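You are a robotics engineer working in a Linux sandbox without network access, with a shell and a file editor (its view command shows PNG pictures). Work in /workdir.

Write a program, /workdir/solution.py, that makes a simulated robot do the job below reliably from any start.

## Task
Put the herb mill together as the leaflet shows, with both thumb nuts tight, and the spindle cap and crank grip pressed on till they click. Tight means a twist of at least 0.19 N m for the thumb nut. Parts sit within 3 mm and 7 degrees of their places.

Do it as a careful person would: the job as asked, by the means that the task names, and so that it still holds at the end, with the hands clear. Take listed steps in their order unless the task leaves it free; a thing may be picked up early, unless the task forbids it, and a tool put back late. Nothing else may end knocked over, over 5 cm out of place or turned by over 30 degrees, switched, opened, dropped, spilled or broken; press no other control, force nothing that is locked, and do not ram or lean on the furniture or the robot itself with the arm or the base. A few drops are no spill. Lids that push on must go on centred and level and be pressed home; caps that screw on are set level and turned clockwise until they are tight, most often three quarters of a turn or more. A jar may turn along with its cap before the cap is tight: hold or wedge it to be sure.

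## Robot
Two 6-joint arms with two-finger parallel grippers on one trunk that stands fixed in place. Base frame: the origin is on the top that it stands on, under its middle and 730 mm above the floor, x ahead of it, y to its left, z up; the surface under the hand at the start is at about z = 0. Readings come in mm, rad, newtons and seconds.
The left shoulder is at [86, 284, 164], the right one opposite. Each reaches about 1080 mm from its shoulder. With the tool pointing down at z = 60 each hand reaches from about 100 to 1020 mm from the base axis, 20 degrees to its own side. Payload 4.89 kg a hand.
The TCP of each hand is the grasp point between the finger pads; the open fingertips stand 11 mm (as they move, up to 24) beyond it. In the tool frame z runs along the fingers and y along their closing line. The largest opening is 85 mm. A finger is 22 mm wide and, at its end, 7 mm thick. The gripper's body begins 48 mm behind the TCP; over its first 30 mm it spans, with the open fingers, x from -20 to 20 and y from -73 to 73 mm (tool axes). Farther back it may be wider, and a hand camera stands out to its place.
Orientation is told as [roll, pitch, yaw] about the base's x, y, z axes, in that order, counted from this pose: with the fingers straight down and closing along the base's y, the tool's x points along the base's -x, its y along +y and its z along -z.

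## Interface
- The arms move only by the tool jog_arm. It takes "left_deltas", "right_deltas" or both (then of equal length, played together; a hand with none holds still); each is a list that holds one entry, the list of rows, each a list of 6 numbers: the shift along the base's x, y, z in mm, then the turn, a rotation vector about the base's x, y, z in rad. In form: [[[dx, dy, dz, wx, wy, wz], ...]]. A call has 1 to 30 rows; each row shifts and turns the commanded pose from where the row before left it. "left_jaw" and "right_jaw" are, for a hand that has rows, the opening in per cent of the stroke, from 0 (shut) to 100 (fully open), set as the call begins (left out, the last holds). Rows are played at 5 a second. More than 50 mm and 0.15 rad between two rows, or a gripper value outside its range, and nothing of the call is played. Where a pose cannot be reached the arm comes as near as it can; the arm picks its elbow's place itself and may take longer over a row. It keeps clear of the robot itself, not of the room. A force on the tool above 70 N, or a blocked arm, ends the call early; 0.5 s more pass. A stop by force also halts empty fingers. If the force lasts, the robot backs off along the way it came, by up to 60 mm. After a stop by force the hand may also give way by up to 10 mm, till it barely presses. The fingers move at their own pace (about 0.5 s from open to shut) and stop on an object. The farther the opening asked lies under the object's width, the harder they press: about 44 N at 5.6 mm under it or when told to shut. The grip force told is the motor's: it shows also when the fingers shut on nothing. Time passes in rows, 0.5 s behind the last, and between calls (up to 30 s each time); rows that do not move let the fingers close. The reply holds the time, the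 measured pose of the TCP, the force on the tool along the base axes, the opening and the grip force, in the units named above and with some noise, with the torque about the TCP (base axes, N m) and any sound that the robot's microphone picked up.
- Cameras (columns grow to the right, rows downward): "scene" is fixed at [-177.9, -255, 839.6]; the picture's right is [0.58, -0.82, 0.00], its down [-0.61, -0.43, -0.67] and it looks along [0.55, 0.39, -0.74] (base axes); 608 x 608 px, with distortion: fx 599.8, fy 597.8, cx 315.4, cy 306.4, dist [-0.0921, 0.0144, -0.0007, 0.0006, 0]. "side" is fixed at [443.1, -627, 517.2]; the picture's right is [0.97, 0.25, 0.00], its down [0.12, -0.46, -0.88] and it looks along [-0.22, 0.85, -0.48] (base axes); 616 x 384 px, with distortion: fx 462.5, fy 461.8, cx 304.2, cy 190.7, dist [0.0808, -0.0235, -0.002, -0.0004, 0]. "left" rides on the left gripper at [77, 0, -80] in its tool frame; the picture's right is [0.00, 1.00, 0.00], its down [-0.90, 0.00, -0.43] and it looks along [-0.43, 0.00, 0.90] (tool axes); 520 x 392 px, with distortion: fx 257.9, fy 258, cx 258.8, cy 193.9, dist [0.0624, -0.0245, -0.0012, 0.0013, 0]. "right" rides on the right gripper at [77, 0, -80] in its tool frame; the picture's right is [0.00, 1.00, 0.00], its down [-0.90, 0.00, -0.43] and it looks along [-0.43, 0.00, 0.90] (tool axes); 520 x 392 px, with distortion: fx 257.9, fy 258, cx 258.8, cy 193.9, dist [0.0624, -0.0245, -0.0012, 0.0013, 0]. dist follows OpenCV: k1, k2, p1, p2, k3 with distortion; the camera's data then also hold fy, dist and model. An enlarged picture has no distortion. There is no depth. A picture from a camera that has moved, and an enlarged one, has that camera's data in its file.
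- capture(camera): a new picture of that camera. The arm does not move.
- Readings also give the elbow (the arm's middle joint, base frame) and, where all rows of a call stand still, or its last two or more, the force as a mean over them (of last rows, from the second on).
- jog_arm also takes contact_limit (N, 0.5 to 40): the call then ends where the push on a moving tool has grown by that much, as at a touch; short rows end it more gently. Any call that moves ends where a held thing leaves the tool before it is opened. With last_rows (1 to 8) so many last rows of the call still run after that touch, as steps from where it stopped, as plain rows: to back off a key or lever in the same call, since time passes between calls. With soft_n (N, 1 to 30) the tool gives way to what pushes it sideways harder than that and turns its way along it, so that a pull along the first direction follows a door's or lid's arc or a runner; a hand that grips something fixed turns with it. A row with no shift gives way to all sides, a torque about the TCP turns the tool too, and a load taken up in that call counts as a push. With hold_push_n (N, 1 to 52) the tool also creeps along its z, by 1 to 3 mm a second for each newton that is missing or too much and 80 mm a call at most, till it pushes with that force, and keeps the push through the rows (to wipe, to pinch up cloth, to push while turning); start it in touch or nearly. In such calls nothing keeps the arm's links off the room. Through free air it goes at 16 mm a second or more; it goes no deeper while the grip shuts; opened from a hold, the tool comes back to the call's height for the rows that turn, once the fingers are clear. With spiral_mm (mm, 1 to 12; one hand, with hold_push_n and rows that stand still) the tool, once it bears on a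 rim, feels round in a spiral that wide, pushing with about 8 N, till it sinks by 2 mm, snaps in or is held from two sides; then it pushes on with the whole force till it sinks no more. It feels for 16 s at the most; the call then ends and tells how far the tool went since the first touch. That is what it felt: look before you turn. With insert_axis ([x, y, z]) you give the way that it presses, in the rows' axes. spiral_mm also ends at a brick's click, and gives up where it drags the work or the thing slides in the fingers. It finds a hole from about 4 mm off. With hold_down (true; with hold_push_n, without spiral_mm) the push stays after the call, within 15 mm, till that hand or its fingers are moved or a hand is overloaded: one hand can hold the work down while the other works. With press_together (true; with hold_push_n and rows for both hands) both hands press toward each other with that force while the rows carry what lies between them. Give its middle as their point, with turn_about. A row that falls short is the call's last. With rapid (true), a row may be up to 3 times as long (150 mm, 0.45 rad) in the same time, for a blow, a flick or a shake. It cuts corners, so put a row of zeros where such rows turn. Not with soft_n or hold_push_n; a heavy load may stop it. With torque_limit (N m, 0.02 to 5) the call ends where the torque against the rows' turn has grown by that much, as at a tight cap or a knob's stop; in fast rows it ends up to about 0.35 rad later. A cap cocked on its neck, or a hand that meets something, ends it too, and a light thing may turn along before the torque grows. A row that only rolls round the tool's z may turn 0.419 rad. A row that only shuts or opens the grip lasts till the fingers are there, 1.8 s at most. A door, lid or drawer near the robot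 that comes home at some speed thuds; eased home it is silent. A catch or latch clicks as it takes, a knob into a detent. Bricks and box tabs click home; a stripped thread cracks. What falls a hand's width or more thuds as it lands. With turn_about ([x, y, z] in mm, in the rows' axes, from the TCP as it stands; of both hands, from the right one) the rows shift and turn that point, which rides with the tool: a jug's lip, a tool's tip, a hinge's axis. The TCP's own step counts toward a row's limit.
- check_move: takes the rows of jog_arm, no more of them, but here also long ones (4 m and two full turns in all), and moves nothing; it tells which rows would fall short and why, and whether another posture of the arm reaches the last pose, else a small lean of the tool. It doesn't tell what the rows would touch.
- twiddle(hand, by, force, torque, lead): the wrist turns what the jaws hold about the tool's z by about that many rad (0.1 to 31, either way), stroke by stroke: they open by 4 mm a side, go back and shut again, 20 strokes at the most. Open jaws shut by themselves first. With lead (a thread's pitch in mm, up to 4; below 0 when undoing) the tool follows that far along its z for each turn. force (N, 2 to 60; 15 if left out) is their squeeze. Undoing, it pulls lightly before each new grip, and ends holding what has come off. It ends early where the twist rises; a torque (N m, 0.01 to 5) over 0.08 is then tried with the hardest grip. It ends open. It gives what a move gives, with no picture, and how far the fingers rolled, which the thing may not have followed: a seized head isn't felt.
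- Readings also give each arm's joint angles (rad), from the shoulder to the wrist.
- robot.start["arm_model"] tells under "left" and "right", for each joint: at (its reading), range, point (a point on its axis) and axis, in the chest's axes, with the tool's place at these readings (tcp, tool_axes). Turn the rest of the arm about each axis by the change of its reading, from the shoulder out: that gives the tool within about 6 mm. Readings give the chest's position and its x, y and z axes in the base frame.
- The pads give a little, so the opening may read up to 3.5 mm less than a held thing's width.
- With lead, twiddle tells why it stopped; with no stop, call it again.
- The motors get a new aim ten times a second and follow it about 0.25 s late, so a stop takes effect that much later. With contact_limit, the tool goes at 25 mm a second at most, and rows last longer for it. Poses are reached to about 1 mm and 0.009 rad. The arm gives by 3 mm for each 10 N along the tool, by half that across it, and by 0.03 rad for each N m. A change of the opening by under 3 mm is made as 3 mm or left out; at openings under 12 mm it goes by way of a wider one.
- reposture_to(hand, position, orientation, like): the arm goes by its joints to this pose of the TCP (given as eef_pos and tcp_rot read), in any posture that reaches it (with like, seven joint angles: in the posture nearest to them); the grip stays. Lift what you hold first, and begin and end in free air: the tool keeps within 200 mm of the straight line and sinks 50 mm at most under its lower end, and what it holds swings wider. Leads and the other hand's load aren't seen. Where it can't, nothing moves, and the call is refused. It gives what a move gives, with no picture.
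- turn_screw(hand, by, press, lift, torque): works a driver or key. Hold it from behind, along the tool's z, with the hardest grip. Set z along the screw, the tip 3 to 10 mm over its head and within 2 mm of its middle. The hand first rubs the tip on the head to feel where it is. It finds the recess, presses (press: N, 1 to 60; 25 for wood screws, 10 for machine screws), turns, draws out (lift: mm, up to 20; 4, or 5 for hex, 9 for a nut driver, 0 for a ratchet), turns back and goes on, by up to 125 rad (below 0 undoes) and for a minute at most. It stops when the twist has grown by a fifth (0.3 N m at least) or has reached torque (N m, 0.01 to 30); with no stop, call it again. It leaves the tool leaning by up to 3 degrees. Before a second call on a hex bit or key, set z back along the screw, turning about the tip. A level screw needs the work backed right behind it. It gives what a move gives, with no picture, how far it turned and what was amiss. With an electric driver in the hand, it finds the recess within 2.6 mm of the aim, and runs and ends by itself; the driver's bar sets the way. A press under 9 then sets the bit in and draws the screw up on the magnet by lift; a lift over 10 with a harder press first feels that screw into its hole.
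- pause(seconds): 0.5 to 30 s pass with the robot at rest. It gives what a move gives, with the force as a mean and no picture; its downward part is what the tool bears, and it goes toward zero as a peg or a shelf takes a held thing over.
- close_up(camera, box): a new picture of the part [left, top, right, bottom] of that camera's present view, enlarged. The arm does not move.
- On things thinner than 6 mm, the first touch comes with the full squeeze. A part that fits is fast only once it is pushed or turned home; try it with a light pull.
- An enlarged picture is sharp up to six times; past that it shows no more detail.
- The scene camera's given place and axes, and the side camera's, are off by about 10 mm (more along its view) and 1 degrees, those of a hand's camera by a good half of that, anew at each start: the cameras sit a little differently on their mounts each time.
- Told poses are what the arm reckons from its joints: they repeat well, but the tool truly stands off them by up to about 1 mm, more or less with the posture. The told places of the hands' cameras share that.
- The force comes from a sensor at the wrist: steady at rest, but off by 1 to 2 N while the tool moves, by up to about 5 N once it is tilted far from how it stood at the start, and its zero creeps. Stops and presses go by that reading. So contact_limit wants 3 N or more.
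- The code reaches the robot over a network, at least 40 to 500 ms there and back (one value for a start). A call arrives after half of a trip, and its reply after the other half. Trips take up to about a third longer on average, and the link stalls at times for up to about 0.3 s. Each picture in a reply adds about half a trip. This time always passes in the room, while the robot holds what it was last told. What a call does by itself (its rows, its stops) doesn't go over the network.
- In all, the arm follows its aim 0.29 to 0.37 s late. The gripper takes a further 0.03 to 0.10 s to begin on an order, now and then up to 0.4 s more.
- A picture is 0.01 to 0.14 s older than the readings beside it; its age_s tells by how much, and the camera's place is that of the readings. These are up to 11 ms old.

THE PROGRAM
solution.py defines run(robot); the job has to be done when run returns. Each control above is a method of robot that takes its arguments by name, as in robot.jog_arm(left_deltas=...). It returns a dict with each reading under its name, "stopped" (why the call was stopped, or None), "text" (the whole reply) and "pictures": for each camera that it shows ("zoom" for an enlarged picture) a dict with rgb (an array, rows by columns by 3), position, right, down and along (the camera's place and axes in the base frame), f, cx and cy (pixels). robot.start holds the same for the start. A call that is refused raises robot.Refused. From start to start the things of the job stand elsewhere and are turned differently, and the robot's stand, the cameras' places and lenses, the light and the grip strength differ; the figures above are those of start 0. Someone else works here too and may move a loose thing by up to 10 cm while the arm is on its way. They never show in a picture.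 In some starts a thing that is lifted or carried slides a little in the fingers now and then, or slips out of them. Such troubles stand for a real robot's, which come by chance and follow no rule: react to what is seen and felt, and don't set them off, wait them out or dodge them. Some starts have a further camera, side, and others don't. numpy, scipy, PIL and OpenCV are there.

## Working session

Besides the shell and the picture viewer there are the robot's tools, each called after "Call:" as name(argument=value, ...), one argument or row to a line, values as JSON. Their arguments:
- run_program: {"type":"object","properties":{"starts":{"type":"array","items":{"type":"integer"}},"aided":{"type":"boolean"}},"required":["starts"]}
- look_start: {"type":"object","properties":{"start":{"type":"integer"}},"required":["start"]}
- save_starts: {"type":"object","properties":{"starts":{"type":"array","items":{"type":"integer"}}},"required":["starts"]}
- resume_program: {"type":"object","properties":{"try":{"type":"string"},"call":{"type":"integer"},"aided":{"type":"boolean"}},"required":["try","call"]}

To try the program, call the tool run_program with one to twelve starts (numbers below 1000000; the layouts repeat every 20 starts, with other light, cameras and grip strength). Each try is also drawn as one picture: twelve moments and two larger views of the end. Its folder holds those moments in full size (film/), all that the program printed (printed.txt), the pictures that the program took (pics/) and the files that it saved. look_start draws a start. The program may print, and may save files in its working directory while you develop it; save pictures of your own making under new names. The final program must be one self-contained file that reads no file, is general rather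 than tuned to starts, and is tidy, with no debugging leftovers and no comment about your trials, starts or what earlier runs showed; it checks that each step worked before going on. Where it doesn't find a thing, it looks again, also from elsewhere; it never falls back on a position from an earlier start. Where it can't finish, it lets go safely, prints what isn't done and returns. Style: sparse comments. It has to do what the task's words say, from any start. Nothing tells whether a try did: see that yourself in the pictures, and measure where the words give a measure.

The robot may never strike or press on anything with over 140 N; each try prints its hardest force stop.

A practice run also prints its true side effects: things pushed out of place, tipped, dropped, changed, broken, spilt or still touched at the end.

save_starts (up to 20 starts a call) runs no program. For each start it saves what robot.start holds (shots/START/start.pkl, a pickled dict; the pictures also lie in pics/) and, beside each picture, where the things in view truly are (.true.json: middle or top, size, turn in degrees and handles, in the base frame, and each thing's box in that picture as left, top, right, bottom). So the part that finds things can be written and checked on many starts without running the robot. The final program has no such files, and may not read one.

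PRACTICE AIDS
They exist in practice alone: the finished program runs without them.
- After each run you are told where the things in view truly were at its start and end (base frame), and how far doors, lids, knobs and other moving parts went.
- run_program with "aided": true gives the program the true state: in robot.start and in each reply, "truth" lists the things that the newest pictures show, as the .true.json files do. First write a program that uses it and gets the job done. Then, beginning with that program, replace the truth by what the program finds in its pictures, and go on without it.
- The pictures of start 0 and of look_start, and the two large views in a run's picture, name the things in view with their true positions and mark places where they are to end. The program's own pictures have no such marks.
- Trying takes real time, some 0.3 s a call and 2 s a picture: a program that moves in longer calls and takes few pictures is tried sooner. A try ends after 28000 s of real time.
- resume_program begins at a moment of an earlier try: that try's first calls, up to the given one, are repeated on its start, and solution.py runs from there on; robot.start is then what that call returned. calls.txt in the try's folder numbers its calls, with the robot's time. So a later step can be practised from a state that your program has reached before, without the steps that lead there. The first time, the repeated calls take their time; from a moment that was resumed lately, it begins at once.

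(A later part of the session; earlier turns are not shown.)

View /workdir/runs/055_start163/film.png

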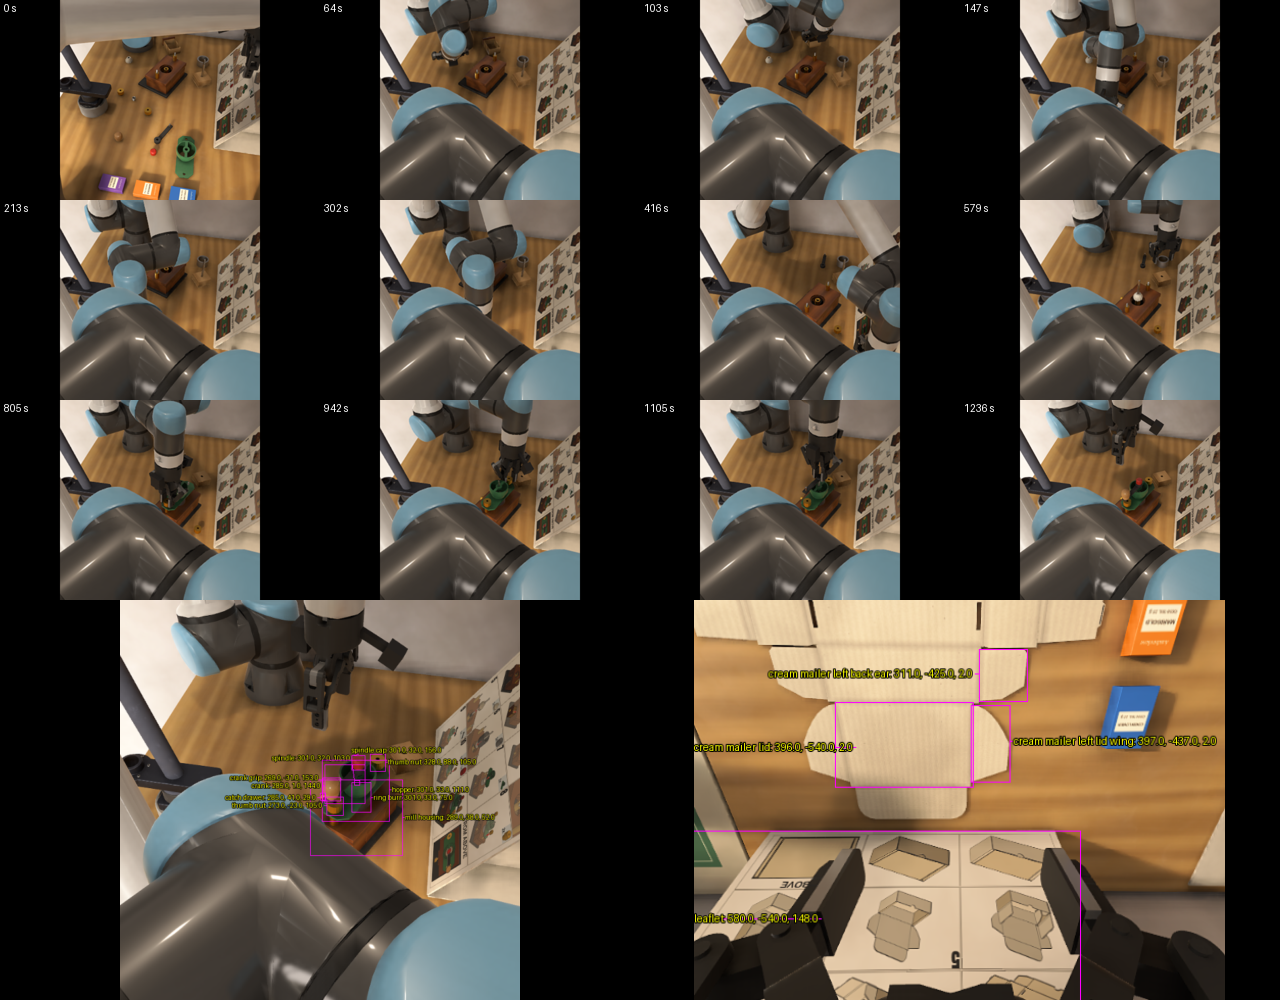

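```bash
cd /workdir && sed -n 700,1130p solution.py
```

```text
        return yaw_of(self.aim @ FLIP)

    @property
    def carried(self):
        return (self.load, self.grasp) if self.load else None

    def lose_aim(self):
        self.aim, self.rests = self.pose, 0

    def play(self, poses, opening=None, **options):
        """Runs through the poses, one row each; returns why it stopped early, if it did."""
        if opening is not None:
            options[self.side + "_jaw"] = float(np.clip(100 * opening / STROKE, 0, 100))
        while len(poses):
            stretch, poses = [self.aim, *poses[:30]], list(poses[30:])
            self.read(self.robot.jog_arm(**{self.side + "_deltas": [rows_between(stretch)]}, **options))
            self.aim, stopped = stretch[-1], self.reply["stopped"]
            if stopped and "row's line" in stopped and norm(rotvec(self.aim @ inv(self.pose))) < 0.03:
                way = unit(self.aim[:3, 3] - stretch[0][:3, 3])
                self.aim = shift(*way * (way @ (self.pose - self.aim)[:3, 3])) @ self.aim
            elif stopped or "hold_push_n" in options or "out of reach" in self.reply["text"]:
                self.lose_aim()
                poses[:1] = self.line(self.aim, poses[0]) if poses else []
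            if self.load and (self.opening < max(self.grip.width - 4.5, 1) or "left the tool" in (stopped or "")):
                part, self.load = self.load, None
                part.known, part.strayed = False, True
                raise Failed(f"the {part.kind} slipped out of the fingers")
            if stopped:
                return stopped
        return None

    def rest(self):
        """In free air the tool scatters about its commanded pose, so the mean of its stops tells that pose."""
        self.rests += 1
        gain = max(1 / self.rests, 0.15)
        self.aim = frame(self.aim[:3, 3] + gain * (self.pose - self.aim)[:3, 3],
                         rot(gain * rotvec(self.pose @ inv(self.aim))) @ self.aim[:3, :3])

    def line(self, start, end, step=35.0):
        """Poses after start up to end, turning the way that the wrist's range allows."""
        first, last = yaw_of(start @ FLIP), yaw_of(end @ FLIP)
        swing = wrap(last - first)
        swing += 360 * np.round((np.diff(self.arm.solve(np.array([start, end]))[2])[0] - swing) / 360)
        lean, way = rotvec(turn(-last) @ end @ inv(start) @ turn(first)), end[:3, 3] - start[:3, 3]
        count = int(np.ceil(max(norm(way) / step, (np.radians(abs(swing)) + norm(lean)) / 0.14, 1)))
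        share = np.arange(1, count + 1)[:, None] / count
        poses = np.tile(np.eye(4), (count, 1, 1))
        poses[:, :3, :3] = rot(np.radians(first + share * swing) * EZ) @ rot(share * lean)
        poses[:, :3, :3] = poses[:, :3, :3] @ (turn(-first) @ start)[:3, :3]
        poses[:, :3, 3] = start[:3, 3] + share * way
        return poses

    def move(self, pose, step=35.0, still=0, opening=None, **options):
        return self.play([*self.line(self.aim, pose, step), *[pose] * still], opening, **options)

    def set_opening(self, opening):
        self.play([self.aim] * 2, opening)

    def let_go(self, extra=12.0):
        self.load = None
        self.set_opening(self.opening + extra)

    def balls(self):
        return np.r_[self.arm.solve(self.pose[None])[0][0], placed(self.pose, hand_balls(self.opening))]

    def slack(self, poses, opening, load=None, skip=(), margin=12.0):
        """Per pose, the mm to spare over the arm's limits and the margins kept from everything."""
        poses = np.array(poses)
        links, limits, _ = self.arm.solve(poses)
        hand = placed(poses, hand_balls(opening))
        gaps = [limits, 100 * (lowest(hand) + 1), lowest(links[:, 16:]) - 8,
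                self.room.thing_gaps(links[:, 4:], skip) - 4]
        if load:
            hand = np.concatenate([hand, placed(poses @ load[1], load[0].shape.balls)], 1)
            skip = (*skip, load[0])
        moving = np.concatenate([links[:, 4:], hand], 1)
        gaps += [self.room.fixed_gaps(moving) - max(margin, 6), gaps_between(moving, self.other.balls()) - 15,
                 gaps_between(hand, links[:, :7]) - 14, gaps_between(hand, links[:, 7:30]) - 5,
                 self.room.thing_gaps(hand, skip) - margin]
        return np.min(gaps, 0)

    def route(self, goal, opening, margin):
        """The easiest free way: straight up, across (by a hub if need be) and straight down; or None."""
        start, load = self.aim, self.carried
        slack = partial(self.slack, opening=opening, load=load, margin=margin)
        floor, room = slack([start, goal], margin=0).clip(None, 0)
        if room < 0:
            return None
        columns = []
        for end, other in ((start, goal), (goal, start)):
            heights = np.unique([*RISES, max((other - end)[2, 3], 0)])
            column = np.array([raised(end, height) for height in heights])
            reached = np.minimum.accumulate(slack(column, margin=0)) >= floor - 1
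            columns.append(list(column[reached & (slack(column) >= floor - 1)]))
        midway = self.line(start, goal)
        hubs = np.array([frame(hub, midway[len(midway) // 2][:3, :3]) for hub in HUBS])
        hubs, checked = list(hubs[slack(hubs) > 15]), {}
        body = np.r_[hand_balls(opening), placed(load[1], load[0].shape.balls)] if load else hand_balls(opening)
        cruise = CRUISE * (norm((goal - start)[:2, 3]) > 100)
        too_low = {id(pose): max(cruise - lowest(placed(pose, body)), 0) for pose in sum(columns, hubs)}

        def effort(way):
            length = norm(np.diff([pose[:3, 3] for pose in way], axis=0)).sum()
            return length + sum(60 + 12 * too_low[id(pose)] for pose in way[1:-1])

        def is_free(a, b, leaving):
            if (id(a), id(b)) not in checked:
                across = np.r_[[a], self.line(a, b)]
                least = np.minimum(floor - 1 + 2 * np.arange(len(across)), 0) * leaving
                checked[id(a), id(b)] = (np.abs(np.diff(self.arm.solve(across)[2])).max() < 60
                                         and np.all(slack(across) >= least))
            return checked[id(a), id(b)]

        ways = [[start, up, *via, down, goal] for up, down in product(*columns) for via in [(), *zip(hubs)]]
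        for way in sorted(ways, key=effort)[:600]:
            if all(is_free(a, b, a is way[1]) for a, b in zip(way[1:-2], way[2:-1])):
                legs = [[*self.line(a, b), b] for a, b in zip(way, way[1:]) if np.abs(a - b).max() > 1e-3]
                return [pose for leg in legs for pose in leg] or [goal]
        return None

    def way_to(self, goal, opening, beyond=()):
        """A route from here that the robot itself also accepts, the poses beyond it included."""
        path = self.route(goal, opening, 12) or self.route(goal, opening, 5)
        if path:
            coarse = [self.aim, *path[::-(1 + len(path) // 27)][::-1], *beyond]
            if "fall short" not in self.robot.check_move(**{self.side + "_deltas": [rows_between(coarse)]})["text"]:
                return path
        return None

    def follow(self, path, opening=None):
        stopped = self.play([*path, path[-1]], opening)
        if stopped or norm((self.pose - path[-1])[:3, 3]) > 8:
            self.lose_aim()
            raise Failed(f"the {self.side} hand did not get through")
        self.rest()

    def travel(self, poses, opening=None):
        """Travels to the first of the poses that has room about it and a free way to it; returns its index."""
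        width, tries = self.opening if opening is None else opening, 0
        for first in range(0, len(poses), 40):
            for index in first + np.flatnonzero(self.slack(poses[first:first + 40], width, self.carried, margin=2) > 0):
                path, tries = self.way_to(poses[index], width), tries + 1
                if path:
                    self.follow(path, opening)
                    return index
                if tries == 40:
                    break
        raise NoWay(f"the {self.side} hand has no free way")

    def settle(self, goal):
        """Comes to a pose in free air as closely as the joints' steps allow."""
        for _ in range(3):
            there = norm((self.pose - goal)[:3, 3]) < 0.65 and norm(rotvec(self.pose @ inv(goal))) < 0.006
            if there and self.rests > 2:
                break
            self.move(goal, 12.0, still=1)
            self.rest()

    def rise(self, least=0.0):
        """Goes straight up until hand and load are clear of everything on the table."""
        heights = np.arange(least, 160, 8.0)
        poses = np.array([raised(self.aim, height) for height in heights])
        if self.load:
            balls = placed(poses, np.r_[hand_balls(self.opening), placed(self.grasp, self.load.shape.balls)])
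        else:
            balls = placed(poses, np.concatenate([hand_balls(width) for width in np.linspace(0, STROKE, 5)]))
        clear = (self.room.thing_gaps(balls, (self.load,)) > 6) & (lowest(balls) > 20)
        if self.move(poses[np.argmax(clear) if clear.any() else -1], 15.0, still=1):
            raise Failed(f"the {self.side} hand is held back")
        self.rest()

    def free_roll(self, way, opening, skip):
        """By how many degrees the hand can roll where it stands, anticlockwise (1) or clockwise (-1)."""
        poses = [self.aim @ turn(-way * angle) for angle in range(10, 350, 10)]
        return 10 * int(np.argmax(self.slack(poses, opening, skip=skip, margin=3) < 0))

    def zoom(self, box):
        return self.robot.close_up(camera=self.side, box=[float(edge) for edge in box])["pictures"]["zoom"]

    def camera_at(self, position, yaw, pitch=0.0):
        """The tool pose that puts the hand's camera at this position."""
        return tool_pose(position, yaw, pitch) @ shift(*-self.mount[:3, 3])

    def calibrate(self):
        """Finds how the camera truly sits on the hand, from where it sees the open finger pads."""
        self.play([self.aim] * 3, STROKE)
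        pads = np.eye(4)
        for box, span in (((0, 0, *PICTURE), 28), ((70, 170, 450, 392), 2)):
            view = View(self.zoom(box), self.nominal_mount)
            pads, quality = locate(pads_shape(85.2), [view], pads, [span] * 3 + [0] * 3, [12, 12, 12, 2, 2, 2])
        self.mount = inv(pads) @ self.nominal_mount
        return quality

    def view(self, box, skip=()):
        """An enlarged view; all known things but the skipped ones may block it."""
        blockers = [(thing.pose, thing.shape) for thing in self.room.things if thing.known and thing not in skip]
        return View(self.zoom(box), self.pose @ self.mount, [(self.pose, fingers_shape(self.opening)), *blockers])

    def panorama(self):
        """The whole field of view in four enlarged, overlapping views."""
        return [self.view(np.r_[PICTURE * corner, PICTURE * np.add(corner, 0.54)])
                for corner in product((0, 0.46), repeat=2)]

    def pixels(self, pose, points):
        local = apply(inv(pose @ self.mount), points)
        return local[:, :2] / np.maximum(local[:, 2:], 1) * self.lens["f"] + (self.lens["cx"], self.lens["cy"])

    def look(self, points, skip=()):
        """An enlarged view that takes in the points."""
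        pixels = self.pixels(self.pose, points)
        half = PICTURE * np.clip((np.ptp(pixels, axis=0) / PICTURE).max(), 1 / 6, 1) / 2
        middle = np.clip((pixels.min(0) + pixels.max(0)) / 2, half, PICTURE - half)
        return self.view(np.r_[middle - half, middle + half], skip)

    def go_and_see(self, points, distance, slant=0.0, yaw=None, insist=1.0):
        """Takes the camera to where it sees the points, as near to the distance, slant and yaw as may be."""
        yaw = self.yaw if yaw is None else yaw
        top = np.r_[(points.min(0) + points.max(0))[:2] / 2, points[:, 2].max()]
        points, poses, efforts = points[::1 + len(points) // 60], [], []
        for further, (pitch, lean), swing in product((0, 45, 110), STANCES, range(-180, 180, 20)):
            eye = top + (distance + further) * (EZ - (slant + lean) * turn(yaw + swing)[:3, 0])
            pose = self.camera_at(eye, yaw + swing, pitch)
            pixels = self.pixels(pose, points)
            unseen = np.any((pixels < 8) | (pixels > PICTURE - 8), 1)
            unseen |= (pixels[:, 1] > 250) & (np.abs(pixels[:, 0] - 260) > 95)
            efforts.append(further / 60 + 3 * abs(lean) + pitch / 40 + insist * abs(swing) / 150 + 12 * unseen.mean())
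            poses.append(pose)
        room = self.slack(poses, self.opening if self.load else STROKE, self.carried, margin=0)
        self.travel(np.array(poses)[np.argsort(efforts - np.minimum(room, 16) / 3)], None if self.load else STROKE)
        self.play([self.aim])


# ---------------------------------------------------------------- finding things

SYMMETRY = {"housing": 360, "stand": 90, "spindle": 90, "drawer": 360, "hopper": 180, "crank": 360, "packet": 180,
            "cone": 30}


class Look(NamedTuple):
    rim: float      # height of the clearest rim
    period: int     # turn after which that rim repeats; 0 if it is round
    count: int
    sure: float     # match that leaves no doubt in a view of the whole table
    least: float    # match that a close view must reach
    falls: tuple = ()   # tilts at which it may come to rest after a fall
    lying: float = 1.0  # match that a close view must reach then


LOOKS = {
    "housing": Look(66, 180, 1, 0.55, 0.5),
    "hopper": Look(42, 180, 1, 0.55, 0.5),
    "ring": Look(30, 0, 1, 0.7, 0.55, (90,), 0.44),
    "crank": Look(11.9, 0, 1, 0.74, 0.55),
    "drawer": Look(31, 180, 1, 0.71, 0.55),
    "stand": Look(30, 90, 1, 0.69, 0.5),
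    "packet": Look(20, 180, 3, 0.86, 0.86),
    "nut": Look(22, 0, 2, 0.74, 0.45, (90, 180), 0.42),
    "cone": Look(20, 0, 1, 0.72, 0.5, (90, 120, 180), 0.45),
    "cap": Look(12, 0, 1, 0.76, 0.5, (86, 180), 0.42),
    "spring": Look(10.5, 0, 1, 0.8, 0.45, (90,), 0.36),
    "grip": Look(29, 0, 1, 0.65, 0.4, (90, 76), 0.48),
    "spindle": Look(4, 180, 1, 1.0, 0.7, (90,), 0.54),
}


def is_convincing(thing, quality):
    return quality > (LOOKS[thing.kind].least if thing.upright else LOOKS[thing.kind].lying)


def overhead(view, height, low, high):
    """The picture as a map (1 mm a pixel) of the level plane at that height, and where the map is valid."""
    lens = np.array([[view.focal, 0, view.centre[0]], [0, view.focal, view.centre[1]], [0, 0, 1]])
    warp = lens @ (inv(view.pose) @ shift(*low, height))[:3, [0, 1, 3]]
    size, flags = tuple(np.subtract(high, low).astype(int)), cv2.INTER_LINEAR | cv2.WARP_INVERSE_MAP
    return (cv2.warpPerspective(view.image, warp, size, flags=flags, borderMode=cv2.BORDER_REPLICATE),
            cv2.warpPerspective(view.clear, warp, size, flags=flags) > 0.9)


def table_ends(view):
    """How far the wooden top is seen to reach, ahead and to the left."""
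    image, valid = overhead(view, 0.0, (0, 0), (1000, 1000))
    warmth = np.clip(100 * np.log((image[..., 0] + 6) / (image[..., 2] + 6)) + 50, 0, 255).astype(np.uint8)
    level = cv2.threshold(warmth[valid], 0, 255, cv2.THRESH_OTSU)[0]
    wood = cv2.morphologyEx((valid & (warmth > level)).astype(np.uint8), cv2.MORPH_OPEN, np.ones((17, 17)))
    _, labels, sizes, _ = cv2.connectedComponentsWithStats(wood)
    ys, xs = np.nonzero(labels == 1 + np.argmax(sizes[1:, cv2.CC_STAT_AREA]))
    return float(np.sort(xs)[-400]), float(np.sort(ys)[-1000])


def find_leaflet(views, far_wall):
    shape = leaflet_shape()
    fits = [locate(shape, views, flat(far_wall - 200, y), [70, 90, 0, 0, 0, 10], [70, 90, 8, 0, 1, 10])
            for y in (-80, 80, 240)]
    pose, quality = max(fits, key=lambda fit: fit[1])
    return flat(*pose[:2, 3], yaw_of(pose)), quality


def edge_map(views, height, low, high):
    """The views' edges laid on one level plane; only edges at that height coincide."""
    sums = np.zeros((*np.subtract(high, low).astype(int)[::-1], 3), np.float32)
    for view in views:
        image, valid = overhead(view, height, low, high)
        x, y, width, depth = cv2.boundingRect(valid.astype(np.uint8))
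        part = np.s_[y:y + depth, x:x + width]
        if min(width, depth) > 3:
            sums[part] += np.dstack([edge_field(image[part], view.grain)[0], valid[part]]) * valid[part][..., None]
    return cv2.GaussianBlur(sums[..., :2] / np.maximum(sums[..., 2:], 1), (0, 0), 0.8)


def rests(thing):
    """The poses, at the origin, in which the thing may be found."""
    tilts = (0,) * (thing.kind != "spindle") + LOOKS[thing.kind].falls * thing.strayed
    return [thing.shape.grounded(turn(tilt, EY)) if tilt else np.eye(4) for tilt in tilts]


def template(kind, rest):
    """The edges that show best from above, about their middle, the pose that goes with them, and the yaws to try."""
    height, period, shape = *LOOKS[kind][:2], seen_as(kind, rest)
    if tilt_of(rest):
        points, tangents = shape.outline(apply(inv(rest), 1000 * EZ))
        return apply(rest, points), tangents @ rest[:3, :3].T, rest, range(0, 360, 4 if period else 15)
    if not period:
        shape = turned([], [(radius, z) for radius, z, x in shape.rims if not x], 1.2)
    rim = np.abs(shape.points[:, 2] - height) < 0.25
    points = shape.points[rim]
    rest = shift(*-np.round((points.min(0) + points.max(0))[:2] / 2))
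    return apply(rest, points), shape.tangents[rim], rest, range(0, period or 1, 4)


def sightings(kind, rest, views, low, high):
    """Places and poses at which this kind of thing seems to show, the likeliest first."""
    points, tangents, rest, turns = template(kind, rest)
    cell, field = 2 if LOOKS[kind].period else 1, edge_map(views, points[:, 2].mean(), low, high)
    field = cv2.resize(field, None, fx=1 / cell, fy=1 / cell, interpolation=cv2.INTER_AREA)
    half, best, yaws = int(norm(points[:, :2]).max() / cell) + 2, 0.0, 0
    for yaw in turns:
        at, along = np.rint(apply(turn(yaw), points) / cell).astype(int) + half, apply(turn(yaw), tangents)
        kernel = np.zeros((2, 2 * half + 1, 2 * half + 1), np.float32)
        kernel[:, at[:, 1], at[:, 0]] = along[:, 1] ** 2 - along[:, 0] ** 2, -2 * along[:, 0] * along[:, 1]
        score = sum(cv2.filter2D(field[..., k], -1, kernel[k], borderType=cv2.BORDER_CONSTANT) for k in (0, 1))
        best, yaws = np.maximum(best, score), np.where(score > best, yaw, yaws)
    rows, columns = np.nonzero((best > 0) & (best >= cv2.dilate(best, np.ones((15, 15)))))
    for index in np.argsort(-best[rows, columns])[:300]:
        place, yaw = np.add(low, (cell * columns[index], cell * rows[index])), yaws[rows[index], columns[index]]
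        halves = 360 if tilt_of(rest) else SYMMETRY.get(kind, 1)
        yield place, [flat(*place, yaw + more) @ rest for more in range(0, halves, 180)]


def fit_at_rest(kind, views, guess, spans, place):
    """Slides the thing and turns it about the place; the match counts less where much of it is out of sight."""
    shape = seen_as(kind, guess)
    pose, quality = locate(shape, views, guess, spans, axes=flat(*place, yaw_of(guess)))
    in_sight = max(len(view.edges(shape, pose)[0]) / len(shape.outline(apply(inv(pose), view.pose[:3, 3]))[0])
                   for view in views)
    return pose, quality * min(in_sight + 0.15, 1)


def candidates(thing, views, low, high, is_free):
    """Fits (pose, quality) of the thing, each in another free place of the table, the best first."""
    kind, fits = thing.kind, []
    for rest in rests(thing):
        spans = [6, 6, 0, 0, 0, 4] if LOOKS[kind].period else [3, 3, 0, 0, 0, min(SYMMETRY.get(kind, 0) / 2, 100)]
        spans, enough = [6, 6, 0, 0, 0, 12] if tilt_of(rest) else spans, len(fits) + LOOKS[kind].count + 3
        for place, guesses in sightings(kind, rest, views, low, high):
            near = [view for view in views if view.inside(view.pixels((*place, 10)), -120)]
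            if near and is_free(place):
                tried = [fit_at_rest(kind, near, pose, spans, place) for pose in guesses]
                fits.append(max(tried, key=lambda fit: fit[1]))
            if len(fits) == enough:
                break
    fits.sort(key=lambda fit: -fit[1])
    middles = np.array([apply(pose, (0, 0, thing.shape.height / 2)) for pose, _ in fits])
    return [fit for index, fit in enumerate(fits) if np.all(norm(middles[:index] - middles[index]) > 12)]


def fallen_fits(thing, view):
    """Fits of the thing where it is, in each of the ways in which it can come to rest."""
    place, fits, kind = thing.middle[:2], [], thing.kind
    ahead = np.degrees(np.arctan2(thing.pose[1, 2], thing.pose[0, 2]))
    headings = ahead + (np.arange(-75, 90, 30) if kind in ("spring", "ring") else np.arange(0, 360, 30))
    for rest in rests(thing):
        lying = 1 < tilt_of(rest) < 179
        spans = [10, 10, 0, 0, 0, 15 * (lying or kind == "cone")]
        for yaw in headings if lying else (0,):
            fits.append(fit_at_rest(kind, [view], flat(*place, yaw) @ rest, spans, place))
    return fits


# ---------------------------------------------------------------- finding, picking and moving parts

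ANY_YAW, ACROSS, ALONG = range(0, 360, 15), (90, 270), (0, 180)
PITCHES = (0, 8, -8, 15, -15, 25, -25, 35, -35, 45, -45, 55, -55)


class Grip(NamedTuple):
    point: tuple    # where the fingertips end, in the part's frame
    width: float
    yaws: tuple     # the hand's yaws in that frame
    lean: int = 55  # the largest pitch of the hand
    slide: int = 0  # how far the fingertips go beyond that point as the hand leans, to keep off a side wall
    sink: int = 0   # how far they go below it


# The first grip of a kind is the one to fit it with; the others serve to bring it into the open.
GRIPS = {
    "housing": [Grip((0, 0, 61.5), 18, (0, 30, 150, 180, 210, 330), 25)],
    "drawer": [Grip((0, 20, 10), 55.4, ACROSS, 0), Grip((0, 40, 10), 55.4, ACROSS, 35),
               Grip((0, 66, 10), 55.4, ACROSS), Grip((0, 77.3, 18), 3.5, ALONG, slide=11)],
    "spindle": [Grip((0, 0, 68), 8, ANY_YAW, 35)],
    "spring": [Grip((0, 0, 2), 14.8, ANY_YAW)],
    "cone": [Grip((0, 0, 2), 31.3, ANY_YAW)],
    "ring": [Grip((0, 0, 16), 50, ANY_YAW)],
    "hopper": [Grip((0, 0, 20), 60, ANY_YAW)],
    "nut": [Grip((0, 0, 4), 24.7, ANY_YAW)],
    "crank": [Grip((0, 0, 2), 21.5, ALONG), Grip((35, 0, 1), 13.6, ALONG), Grip((PIN_X, 0, 6.5), 6, ANY_YAW)],
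    "cap": [Grip((0, 0, 4), 20, ANY_YAW)],
    "grip": [Grip((0, 0, 10), 26, ANY_YAW)],
}
BELLIES = {"spindle": 70, "spring": 10.5, "cone": 10.5, "ring": 15, "nut": 15, "cap": 10.5, "grip": 20}


class Pick(NamedTuple):
    grip: Grip
    pose: np.ndarray
    hover: np.ndarray
    opening: float


def grips_of(part):
    """The part's grips; one that has fallen over is taken across its widest place, or else by its ends."""
    if part.upright:
```

```bash
cd /workdir && mkdir -p v && cat > /tmp/last.py <<'E'
import sys,glob,cv2,numpy as np
run=sys.argv[1]
tiles=[]
for d in sorted(glob.glob(f'runs/{run}_start*')):
    p=sorted(glob.glob(d+'/pics/*.png'),key=lambda s:int(s.split('/')[-1].split('_')[0]))
    im=cv2.resize(cv2.imread(p[-1]),(400,300))
    cv2.putText(im,d.split('start')[1],(5,22),0,0.7,(255,255,255),2)
    tiles.append(im)
while len(tiles)%4: tiles.append(np.zeros_like(tiles[0]))
cv2.imwrite('v/last.png',np.vstack([np.hstack(tiles[i:i+4]) for i in range(0,len(tiles),4)]))
E
python3 /tmp/last.py 055; ls runs/055_start160; tail -5 runs/055_start160/calls.txt | cut -c1-250; for d in runs/055_start*; do echo $d $(grep -c -i "snap\|click" $d/calls.txt) $(grep -c -i "thud" $d/calls.txt) $(grep -c -i "left the tool" $d/calls.txt); done
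```

```text
calls.txt
film
film.png
pics
printed.txt
solution.py
613 1003.4 s close_up
614 1003.7 s close_up
615 1005.4 s jog_arm
616 1005.6 s check_move
617 1007.5 s jog_arm
runs/055_start160 0 0 0
runs/055_start161 0 0 0
runs/055_start162 0 0 0
runs/055_start163 0 0 0
runs/055_start164 0 0 0
runs/055_start165 0 0 0
runs/055_start166 0 0 0
runs/055_start167 0 0 0
runs/055_start168 0 0 0
runs/055_start169 0 0 0
```

View /workdir/v/last.png

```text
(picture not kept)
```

```bash
cd /workdir && sed -n 1130,1530p solution.py
```

```text
    if part.upright:
        return GRIPS[part.kind]
    belly, length, tilt = (0, 0, BELLIES[part.kind]), part.shape.height, tilt_of(part.pose)
    heading = np.degrees(np.arctan2(part.pose[1, 2], part.pose[0, 2])) - yaw_of(part.pose)
    sink = min(6, apply(part.pose, belly)[2] - 1)
    grips = [Grip(belly, GRIPS[part.kind][0].width, (heading, heading + 180) if tilt < 150 else ANY_YAW, sink=sink)]
    if part.kind in ("nut", "cap", "grip", "ring") and tilt < 150:
        grips.append(Grip((0, 0, length / 2), length, (heading + 90, heading - 90), sink=sink))
    return grips


def grip_pose(part_pose, grip, yaw, pitch=0.0):
    tips, yaw = apply(part_pose, grip.point) - grip.sink * EZ, yaw_of(part_pose) + yaw
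    point = tips + 6 * EZ - grip.slide * np.sin(np.radians(pitch)) * turn(yaw)[:3, 0]
    pose = tool_pose(point, yaw, pitch) @ shift(z=6 - fingertip(grip.width))
    dip = tips[2] - 0.5 - lowest(placed(pose, hand_balls(grip.width)))
    return raised(pose, max(dip - (tips[2] > 8) * 5, 0) if pitch else 0)


def swung(part, tool, swing):
    """How the part comes to rest if the leaning tool that holds it swings over by that angle."""
    return part.shape.grounded(turn(swing, unit(np.cross(EZ, tool[:3, 2]))) @ part.pose)


class Bench:
    """The table with its loose parts, and the left hand that works there; the right one stands aside."""

    def __init__(self, robot):
        self.robot, self.room, self.reserved, self.misses, self.vacated = robot, Room(), [], [], None
        self.hand, self.idle = Hand(robot, "left", self.room), Hand(robot, "right", self.room)
        self.hand.other, self.idle.other = self.idle, self.hand
        self.things = [Thing(kind, np.eye(4), False) for kind in LOOKS for _ in range(LOOKS[kind].count)]
        self.room.things = self.things
        self.housing, self.stand, self.spindle, self.crank = (
            self.all(kind)[0] for kind in ("housing", "stand", "spindle", "crank"))

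    def all(self, kind):
        return [thing for thing in self.things if thing.kind == kind]

    def measure_room(self):
        room, hands = self.room, (self.hand, self.idle)
        for _ in range(3):
            clear = min(hand.calibrate() for hand in hands) > 0.6
            views = [hand.view((0, 0, *PICTURE)) for hand in hands]
            room.far_wall, room.left_wall = table_ends(views[0])
            room.leaflet, quality = find_leaflet(views, room.far_wall)
            if clear and quality > 0.35:
                return self.idle.travel([tool_pose(self.idle.arm.shoulder + (x, -60, 90), 0) for x in (330, 400)])
            for hand in hands:
                hand.move(shift(-30, 0, 30) @ hand.aim, still=2)
        raise Failed("the cameras do not show the room clearly")

    def overview(self, x, y, height):
        hand = self.hand
        hand.travel([hand.camera_at((x + dx, y + dy, height), yaw, pitch) for dx, dy in ((0, 0), (40, -40), (-60, 0))
                     for pitch in (25, 0) for yaw in (-90, -45, 90, 45, 0, -135, 135)], STROKE)
        hand.play([hand.aim] * 2)
        return hand.panorama()

    def survey(self):
        """Looks over the table from high above."""
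        ys = np.linspace(self.room.left_wall - 210, -170, 4)
        self.identify_all([view for y in ys for view in self.overview(330, y, 390)])

    def sweep(self, yaw):
        """Goes over the table piece by piece."""
        views, offsets = [], np.array(list(product(range(-120, 121, 40), repeat=2)))
        for middle in product((110, 330, 550), np.linspace(-150, self.room.left_wall - 140, 4)):
            points = np.array([(*place, 0) for place in offsets + middle if self.is_free(place)])
            if len(points) > 2:
                with suppress(NoWay):
                    self.hand.go_and_see(points, 280, yaw=yaw)
                    views += self.hand.panorama()
        self.identify_all(views)

    def identify_all(self, views):
        corners = (-20, self.room.left_wall - 870), (self.room.far_wall, self.room.left_wall)
        for closely, thing in product((False, True), self.things):
            if not thing.known and not (closely and thing.kind == "packet"):
                self.identify(thing, views, *corners, closely)

    def is_free(self, place):
        probe = string((*place, 6), (*place, 18), 4, 2)
        bases = min(norm(place - hand.arm.base) for hand in (self.hand, self.idle))
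        fitted = [thing for thing in self.things if thing.fitted]
        return min(self.room.fixed_gaps(probe[None])[0], self.room.thing_gaps(probe, fitted), bases - 95) > 0

    def identify(self, thing, views, low, high, closely=True):
        """Takes the best sighting of the thing if it is beyond doubt, or else looks closely at the likely ones."""
        best, likely, enough = (0.0, thing.pose), *((0.2, 0.55) if thing.strayed else (0.3, 0.65))
        for pose, quality in candidates(thing, views, low, high, self.is_free)[:4 + 2 * thing.strayed]:
            thing.pose = pose
            if quality > LOOKS[thing.kind].sure and thing.upright and not best[0]:
                best = 1.0, thing.pose
            elif closely and quality > likely and best[0] < enough:
                with suppress(NoWay):
                    best = max(best, (self.inspect(thing, wary=True), thing.pose), key=lambda fit: fit[0])
        thing.pose = best[1]
        thing.known = is_convincing(thing, best[0])
        if thing.known:
            thing.sighted = True
            for view in views:
                view.blockers.append((thing.pose, thing.shape))
            if thing is self.stand and not (self.spindle.fitted or self.spindle.strayed):
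                self.spindle.pose, self.spindle.known = raised(thing.pose, SPINDLE_IN_STAND), True

    def inspect(self, thing, yaw=None, wary=False):
        """Looks at the thing from close above and corrects its pose; returns the match."""
        doubtful = thing.strayed and LOOKS[thing.kind].falls and not (thing.upright and thing.pose[2, 3] > 2)
        points = around(thing.shape, thing.pose, 14 if doubtful else 8)
        thing.known = True
        self.hand.go_and_see(points, 110 + np.ptp(points[:, :2], axis=0).max() / 2, yaw=yaw)
        view = self.hand.look(points, skip=(thing,))
        swing = {"cone": 15, "spindle": 45}.get(thing.kind, 6 * (thing.kind in SYMMETRY))
        if doubtful:
            thing.pose, quality = max(fallen_fits(thing, view), key=lambda fit: fit[1])
        else:
            thing.pose, quality = locate(thing.shape, [view], thing.pose, [6, 6, 0, 0, 0, swing])
        if wary and not LOOKS[thing.kind].period:
            for kind in {"nut", "cap", "cone"} - {thing.kind}:
                spans = [3, 3, 0, 0, 0, SYMMETRY.get(kind, 0) / 2]
                if locate(SHAPES[kind], [view], flat(*thing.middle[:2]), spans)[1] > quality:
                    return 0.0
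        return quality

    def see(self, thing, yaw=None):
        thing.known = thing.known and is_convincing(thing, self.inspect(thing, yaw))
        return thing.known

    def search(self, thing, yaw=None):
        """Measures where the thing is; if it has gone, looks first nearby and then everywhere."""
        last = thing.middle[:2].round()
        if thing is self.spindle and (thing.upright or not thing.known):
            if not thing.known or thing.pose[2, 3] < 20:
                self.find(self.stand, yaw)
                thing.pose, thing.known = raised(self.stand.pose, SPINDLE_IN_STAND), True
            if not thing.strayed:
                return
        if self.see(thing, yaw):
            return
        thing.strayed |= thing.sighted
        with suppress(NoWay):
            if thing.strayed:
                self.identify(thing, self.overview(*last, 300), last - 190, last + 190)
        for heading in (90, -90):
            if self.see(thing, yaw):
                return
            self.sweep(heading)
        if not self.see(thing, yaw):
            raise Lost(f"the {thing.kind} is nowhere to be seen")

    def find(self, thing, yaw=None):
        """Measures where the thing stands, after standing it up again if it has fallen over."""
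        for _ in range(4):
            self.search(thing, yaw)
            if thing.upright or thing is self.spindle:
                thing.strayed = not thing.upright
                return
            self.stand_up(thing)
        raise Failed(f"the {thing.kind} does not stay upright")

    def rightings(self, part, swing):
        """The ways to take a fallen part from which a swing of the hand by that angle brings it more upright."""
        return self.picks(part, grips_of(part), (55, -35, 45, -45) if swing else PITCHES,
                          lambda pick: tilt_of(swung(part, pick.pose, swing)) < tilt_of(part.pose) - swing + 5)

    def stand_up(self, part):
        """Takes the part with the hand leaning one way and sets it down with the hand leaning the other way.

        Where there is no room for that, it is only brought into the open."""
        def leads_out(pick):
            spots = self.spots(part, inv(pick.pose) @ part.pose, pick.grip.width, swung(part, pick.pose, swing))
            return next(spots, None) is not None

        def leads_on(spot):
            trial = Thing(part.kind, spot)
            with self.room.supposing([thing for thing in self.things if thing is not part]):
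                return trial.upright or next(self.rightings(trial, min(tilt_of(spot), 90)), None)

        for swing in (min(tilt_of(part.pose), 90), 0):
            with suppress(NoWay):
                self.take(part, filter(leads_out, self.rightings(part, swing)))
                break
        else:
            raise NoWay(f"there is no way to grip the fallen {part.kind}")
        rest = swung(part, self.hand.pose, swing)
        self.hand.rise(25)
        self.set_down(leads_on, rest)

    def picks(self, part, grips, pitches, accept=None):
        """The ways to take the part that have room, the easiest first."""
        hand, found, top = self.hand, [], apply(part.pose, part.shape.points)[:, 2].max()
        for grip, pitch, spare in product(grips, pitches, (16, 9)):
            if abs(pitch) > grip.lean:
                continue
            opening = min(grip.width + (8 if part is self.housing else spare), STROKE)
            poses = np.array([grip_pose(part.pose, grip, yaw, pitch) for yaw in grip.yaws])
            above = 12 + (0 if part is self.housing else top - apply(part.pose, grip.point)[2] + grip.sink)
            slack = np.min([hand.slack(raised(poses, height), opening, skip=(part,), margin=3)
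                            for height in (0, above, max(above, 45))], 0)
            for pose, room in zip(poses, slack):
                effort = abs(pitch) / 2.5 + abs(wrap(yaw_of(pose @ FLIP) - hand.yaw)) / 40 + 3 * grips.index(grip)
                effort += 15 * sum(norm((pose - miss)[:3, 3]) < 8 and norm(rotvec(pose @ inv(miss))) < 0.1
                                   for miss in self.misses)
                if room > 0:
                    found.append((effort - min(room, 15) - spare / 2, Pick(grip, pose, raised(pose, above), opening)))
        picks = (pick for _, pick in sorted(found, key=lambda entry: entry[0]))
        return filter(accept, picks) if accept else picks

    def take(self, part, picks):
        """Grips the part in the first of these ways that the arm can get to."""
        hand = self.hand
        for pick in islice(picks, 25):
            path = hand.way_to(pick.hover, pick.opening, [pick.pose])
            if path:
                break
        else:
            raise NoWay(f"there is no way to grip the {part.kind}")
        hand.follow(path, pick.opening)
        view = hand.look(around(part.shape, part.pose, 5), skip=(part,))
        spans = [3, 3, 0, 0, 0, 2 * (part.kind in SYMMETRY)]
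        if locate(seen_as(part.kind, part.pose), [view], part.pose, spans)[1] < 0.25:
            part.known = False
            raise Failed(f"the {part.kind} is no longer where it was")
        self.misses.append(pick.pose)
        if hand.move(pick.pose, 6.0, contact_limit=7) and norm((hand.pose - pick.pose)[:3, 3]) > 2:
            raise Failed(f"the fingers met something on their way to the {part.kind}")
        hand.settle(pick.pose)
        hand.set_opening(0)
        if not max(pick.grip.width - 4, 1) < hand.opening < pick.grip.width + 2.5:
            hand.set_opening(pick.opening)
            raise Failed(f"the fingers did not close on the {part.kind}")
        self.misses.pop()
        hand.grasp = inv(hand.pose) @ part.pose
        hand.grasp[1, 3] -= apply(hand.grasp, pick.grip.point)[1]
        hand.load, hand.grip, self.vacated = part, pick.grip, part.pose

    def lift(self, part, picks):
        self.take(part, picks)
        self.hand.rise(40)
        self.check_hold()

    def check_hold(self):
        """Measures how the load sits in the fingers; one that hangs askew is set down to be taken afresh."""
        hand, part = self.hand, self.hand.load
        view = hand.look(around(part.shape, part.pose, 7), skip=(part,))
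        guess = part.pose
        axes = flat(*apply(guess, hand.grip.point)[:2], yaw_of(hand.pose @ FLIP), apply(guess, hand.grip.point)[2] + 6)
        play = 1.5 * (part.kind not in ("spindle", "spring"))
        swing = 1.5 * (part.kind in SYMMETRY and part.kind != "drawer")
        pose, quality = locate(part.shape, [view], guess, [play, 0, 0, 0, 0, swing],
                               [play, play / 2, 0.4, 0, 0, swing], axes)
        slid, better = locate(part.shape, [view], raised(guess, -8), [2 * play, 0, 15, 0, 9 * play, 0],
                              [play, play / 3, 15, 0, 9 * play, swing], axes)
        if better > quality + 0.1:
            pose, quality = slid, better
        hand.grasp, part.pose = inv(hand.pose) @ pose, pose
        if part is not self.spindle and (quality < 0.25 or tilt_of(part.pose) > (7 if part is self.crank else 2.5)):
            self.set_down()
            raise Failed(f"the {part.kind} has shifted in the fingers")

    def spots(self, part, grasp, opening, rest=np.eye(4)):
        """Free places of the table, out of the way of the work, where the hand can let go of the part; best first."""
        room = self.room
        spots = np.array([flat(x, y, yaw) for x in range(170, 550, 30) for y in range(-160, 430, 30)
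                          for yaw in range(0, 360, 45)]) @ rest
        with room.supposing(room.things + self.reserved):
            balls = placed(spots, part.shape.balls[::3])
            clear = np.minimum(room.thing_gaps(balls, (part,)), room.fixed_gaps(balls))
        effort = 0.04 * (norm(spots[:, :2, 3] - (340, 110)) + norm(spots[:, :2, 3] - part.pose[:2, 3]))
        effort += [abs(wrap(yaw_of(spot) - yaw_of(part.pose))) / 40 for spot in spots]
        order = np.argsort(effort - np.minimum(clear, 55))
        order = order[clear[order] > 15]
        for first in range(0, len(order), 100):
            batch = spots[order[first:first + 100]]
            slack = [self.hand.slack(raised(batch, height) @ inv(grasp), opening + 12, (part, grasp), margin=7)
                     for height in (0, 70)]
            yield from batch[np.min(slack, 0) > 3]

    def set_down(self, accept=lambda spot: True, rest=None, shunned=()):
        """Puts the load on a free spot, or else where it came from; if it touches too soon, it goes elsewhere."""
        hand, part = self.hand, self.hand.load
        if rest is None:
            rest = np.eye(4) if tilt_of(self.vacated) < 20 else part.shape.grounded(self.vacated)
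        with self.room.supposing([*self.things, *shunned]):
            spots = [] if part is self.spindle else list(self.spots(part, hand.grasp, hand.opening, rest))
        spots = [*islice(filter(accept, spots), 10), *spots[:56:2], self.vacated]
        spot = spots[hand.travel([raised(spot, 32) @ inv(hand.grasp) for spot in spots])]
        hand.move(raised(spot, -3) @ inv(hand.grasp), 3.0, contact_limit=4)
        if (part.pose - spot)[2, 3] > 6 and not shunned:
            hand.rise(30)
            return self.set_down(accept, rest, [Thing(part.kind, spot)])
        hand.let_go()
        part.pose = shift(*(part.pose - spot)[:2, 3]) @ spot
        hand.rise(30)


# ---------------------------------------------------------------- the assembly

ATTEMPTS = 9
SPINDLE_FOOT = 48.0
SPINDLE_TOP = SPINDLE_FOOT + SPINDLE_LENGTH
CRANK_Z, CRANK_PLAY = SPINDLE_FOOT + SPINDLE_SHOULDER, 4.0
NUT_HOLD, NUT_CLEAR, NUT_PITCH, NUT_TURNS = 127.5, 31.0, 1.0, 9
NUT_SNUG, NUT_TIGHT, NUT_AMPLE = 0.14, 0.22, 0.31
PINCH_Z, PINCH_RUN, PINCH_WIDE, PINCH_NARROW, PINCH_HOME = 152.0, 36.0, 50.0, 43.0, 36.8


class Seat(NamedTuple):
    place: tuple    # in the housing's frame
    top: float      # height of what the part goes over or into
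    guided: float   # height of the part's foot from which on the spindle is inside it; 0 if it never is
    free: float     # how far above its place the part may stop and still count as put on


SEATS = {
    "drawer": Seat((0, FRONT_Y, FLOOR_Z), 0, 0, 0),
    "spindle": Seat((0, 0, SPINDLE_FOOT), BUSH_TOP, 0, 4),
    "spring": Seat((0, 0, BUSH_TOP), SPINDLE_TOP, 130, 2),
    "cone": Seat((0, 0, 78), SPINDLE_TOP, 130, 2),
    "ring": Seat((0, 0, 60), SPINDLE_TOP, 0, 2),
    "hopper": Seat((0, 0, 90.1), SPINDLE_TOP, 114, 2),
    "nut": Seat((STUD_X, 0, 93.8), STUD_TOP, 0, 8.4),
    "crank": Seat((0, 0, CRANK_Z), SPINDLE_TOP, 147, 2),
    "grip": Seat((PIN_X, 0, CRANK_Z + 2), CRANK_Z + PIN_TOP, 0, 5),
    "cap": Seat((0, 0, CRANK_Z + 12), SPINDLE_TOP, 0, 6),
}
DRAWER_WAY, KNOB = [(-95, 22), (-87, 2), (-48, 2)], 26.0
# Places of the TCP in the housing's frame, yaws to try there, and how many of them must be free.
WORK = [(0, 0, 220, ANY_YAW[::2], 8), (0, 0, 110, ANY_YAW[::2], 8), (-STUD_X, 0, 175, ANY_YAW[::2], 6),
        (STUD_X, 0, 175, ANY_YAW[::2], 6), (PIN_X, 0, 210, ANY_YAW[::2], 6), (0, -120, 100, ACROSS, 1),
        (0, -130, 44, ACROSS, 1)]


class Assembly(Bench):
    def place_of(self, part, housing=None):
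        """Where the part belongs, going by the things that it sits on."""
        housing = self.housing.pose if housing is None else housing
        x, y, z = SEATS[part.kind].place
        if part.kind == "nut" and self.all("nut").index(part):
            x = -x
        place = housing @ shift(x, y, z)
        if part.kind == "grip" and self.crank.fitted:
            place[:2, 3] = apply(self.crank.pose, (PIN_X, 0, PIN_TOP))[:2]
        elif part.kind in ("crank", "cap") and self.spindle.fitted:
            place[:2, 3] = apply(self.spindle.pose, (0, 0, SPINDLE_LENGTH))[:2]
        return level(place)

    def seatings(self, part, grasp, opening, housing=None):
        """The ways in that have room, the easiest first; each is a list of tool poses."""
        hand, seat, place = self.hand, SEATS[part.kind], self.place_of(part, housing)
        ground, entry, twist = place[2, 3] - seat.place[2], place, 0.0
        if seat.guided and self.spindle.fitted:
            twist = wrap(yaw_of(inv(place) @ self.spindle.pose), 90) * (part is self.crank)
            entry = flat(*apply(self.spindle.pose, (0, 0, SPINDLE_LENGTH))[:2], yaw_of(place) + twist, place[2, 3])
        if part.kind == "drawer":
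            stages = [place @ shift(0, y, z) for y, z in DRAWER_WAY]
        else:
            stages = [(entry, seat.top + 6)]
            if seat.guided:
                stages += [(entry, seat.guided), (place @ turn(-np.sign(twist) * CRANK_PLAY), seat.guided - 6)]
            stages = [raised(pose, height - seat.place[2]) for pose, height in stages] + [place]
        ways = np.array([np.array(stages) @ turn(yaw) @ inv(grasp)
                         for yaw in range(0, 360, SYMMETRY.get(part.kind, 15))])
        if seat.top == SPINDLE_TOP:
            ways[..., 2, 3] = np.maximum(ways[..., 2, 3], ground + SPINDLE_TOP + 1.5 - PALM)
        slack = np.minimum(hand.slack(ways[:, 0], opening, (part, grasp), margin=2),
                           hand.slack(ways[:, -1], opening + 12, skip=(part, self.spindle), margin=0))
        effort = [abs(wrap(yaw_of(way[0] @ FLIP) - hand.yaw)) / 30 for way in ways] - np.minimum(slack, 12)
        return [ways[index] for index in np.argsort(effort) if slack[index] > 0]

    def fitting_picks(self, part):
        """The ways to take the part from which it can go straight into its place."""
        return self.picks(part, grips_of(part)[:1], PITCHES if part is self.spindle else (0,),
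                          lambda pick: self.seatings(part, inv(pick.pose) @ part.pose, pick.grip.width))

    def is_handy(self, part, pose):
        """Whether the part, standing at the pose, is out of the way and can be taken beside the growing mill."""
        trial, others = Thing(part.kind, pose), [thing for thing in self.room.things if thing is not part]
        mill = self.reserved[0]
        with self.room.supposing(self.reserved[:-1] if part.kind == "drawer" else self.reserved):
            if self.room.thing_gaps(placed(pose, part.shape.balls)) < 5:
                return False
        with self.room.supposing(others + [mill] * (part.kind != "drawer")):
            picks = list(islice(self.picks(trial, GRIPS[part.kind][:1], (0,)), 4))
        if part.kind in ("drawer", "crank"):
            with self.room.supposing(self.all("stand") + [self.spindle] * (part.kind == "drawer")):
                picks = [pick for pick in picks
                         if self.seatings(part, inv(pick.pose) @ pose, pick.grip.width, mill.pose)]
        return bool(picks)

    def bring_out(self, part):
        def leads_out(pick):
            return next(self.spots(part, inv(pick.pose) @ part.pose, pick.grip.width), None) is not None

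        self.lift(part, self.picks(part, GRIPS[part.kind], PITCHES, leads_out))
        self.set_down(lambda spot: self.is_handy(part, spot))

    def fetch(self, part):
        first = next(self.fitting_picks(part), None) if part.known else None
        self.find(part, first and yaw_of(first.pose @ FLIP))
```

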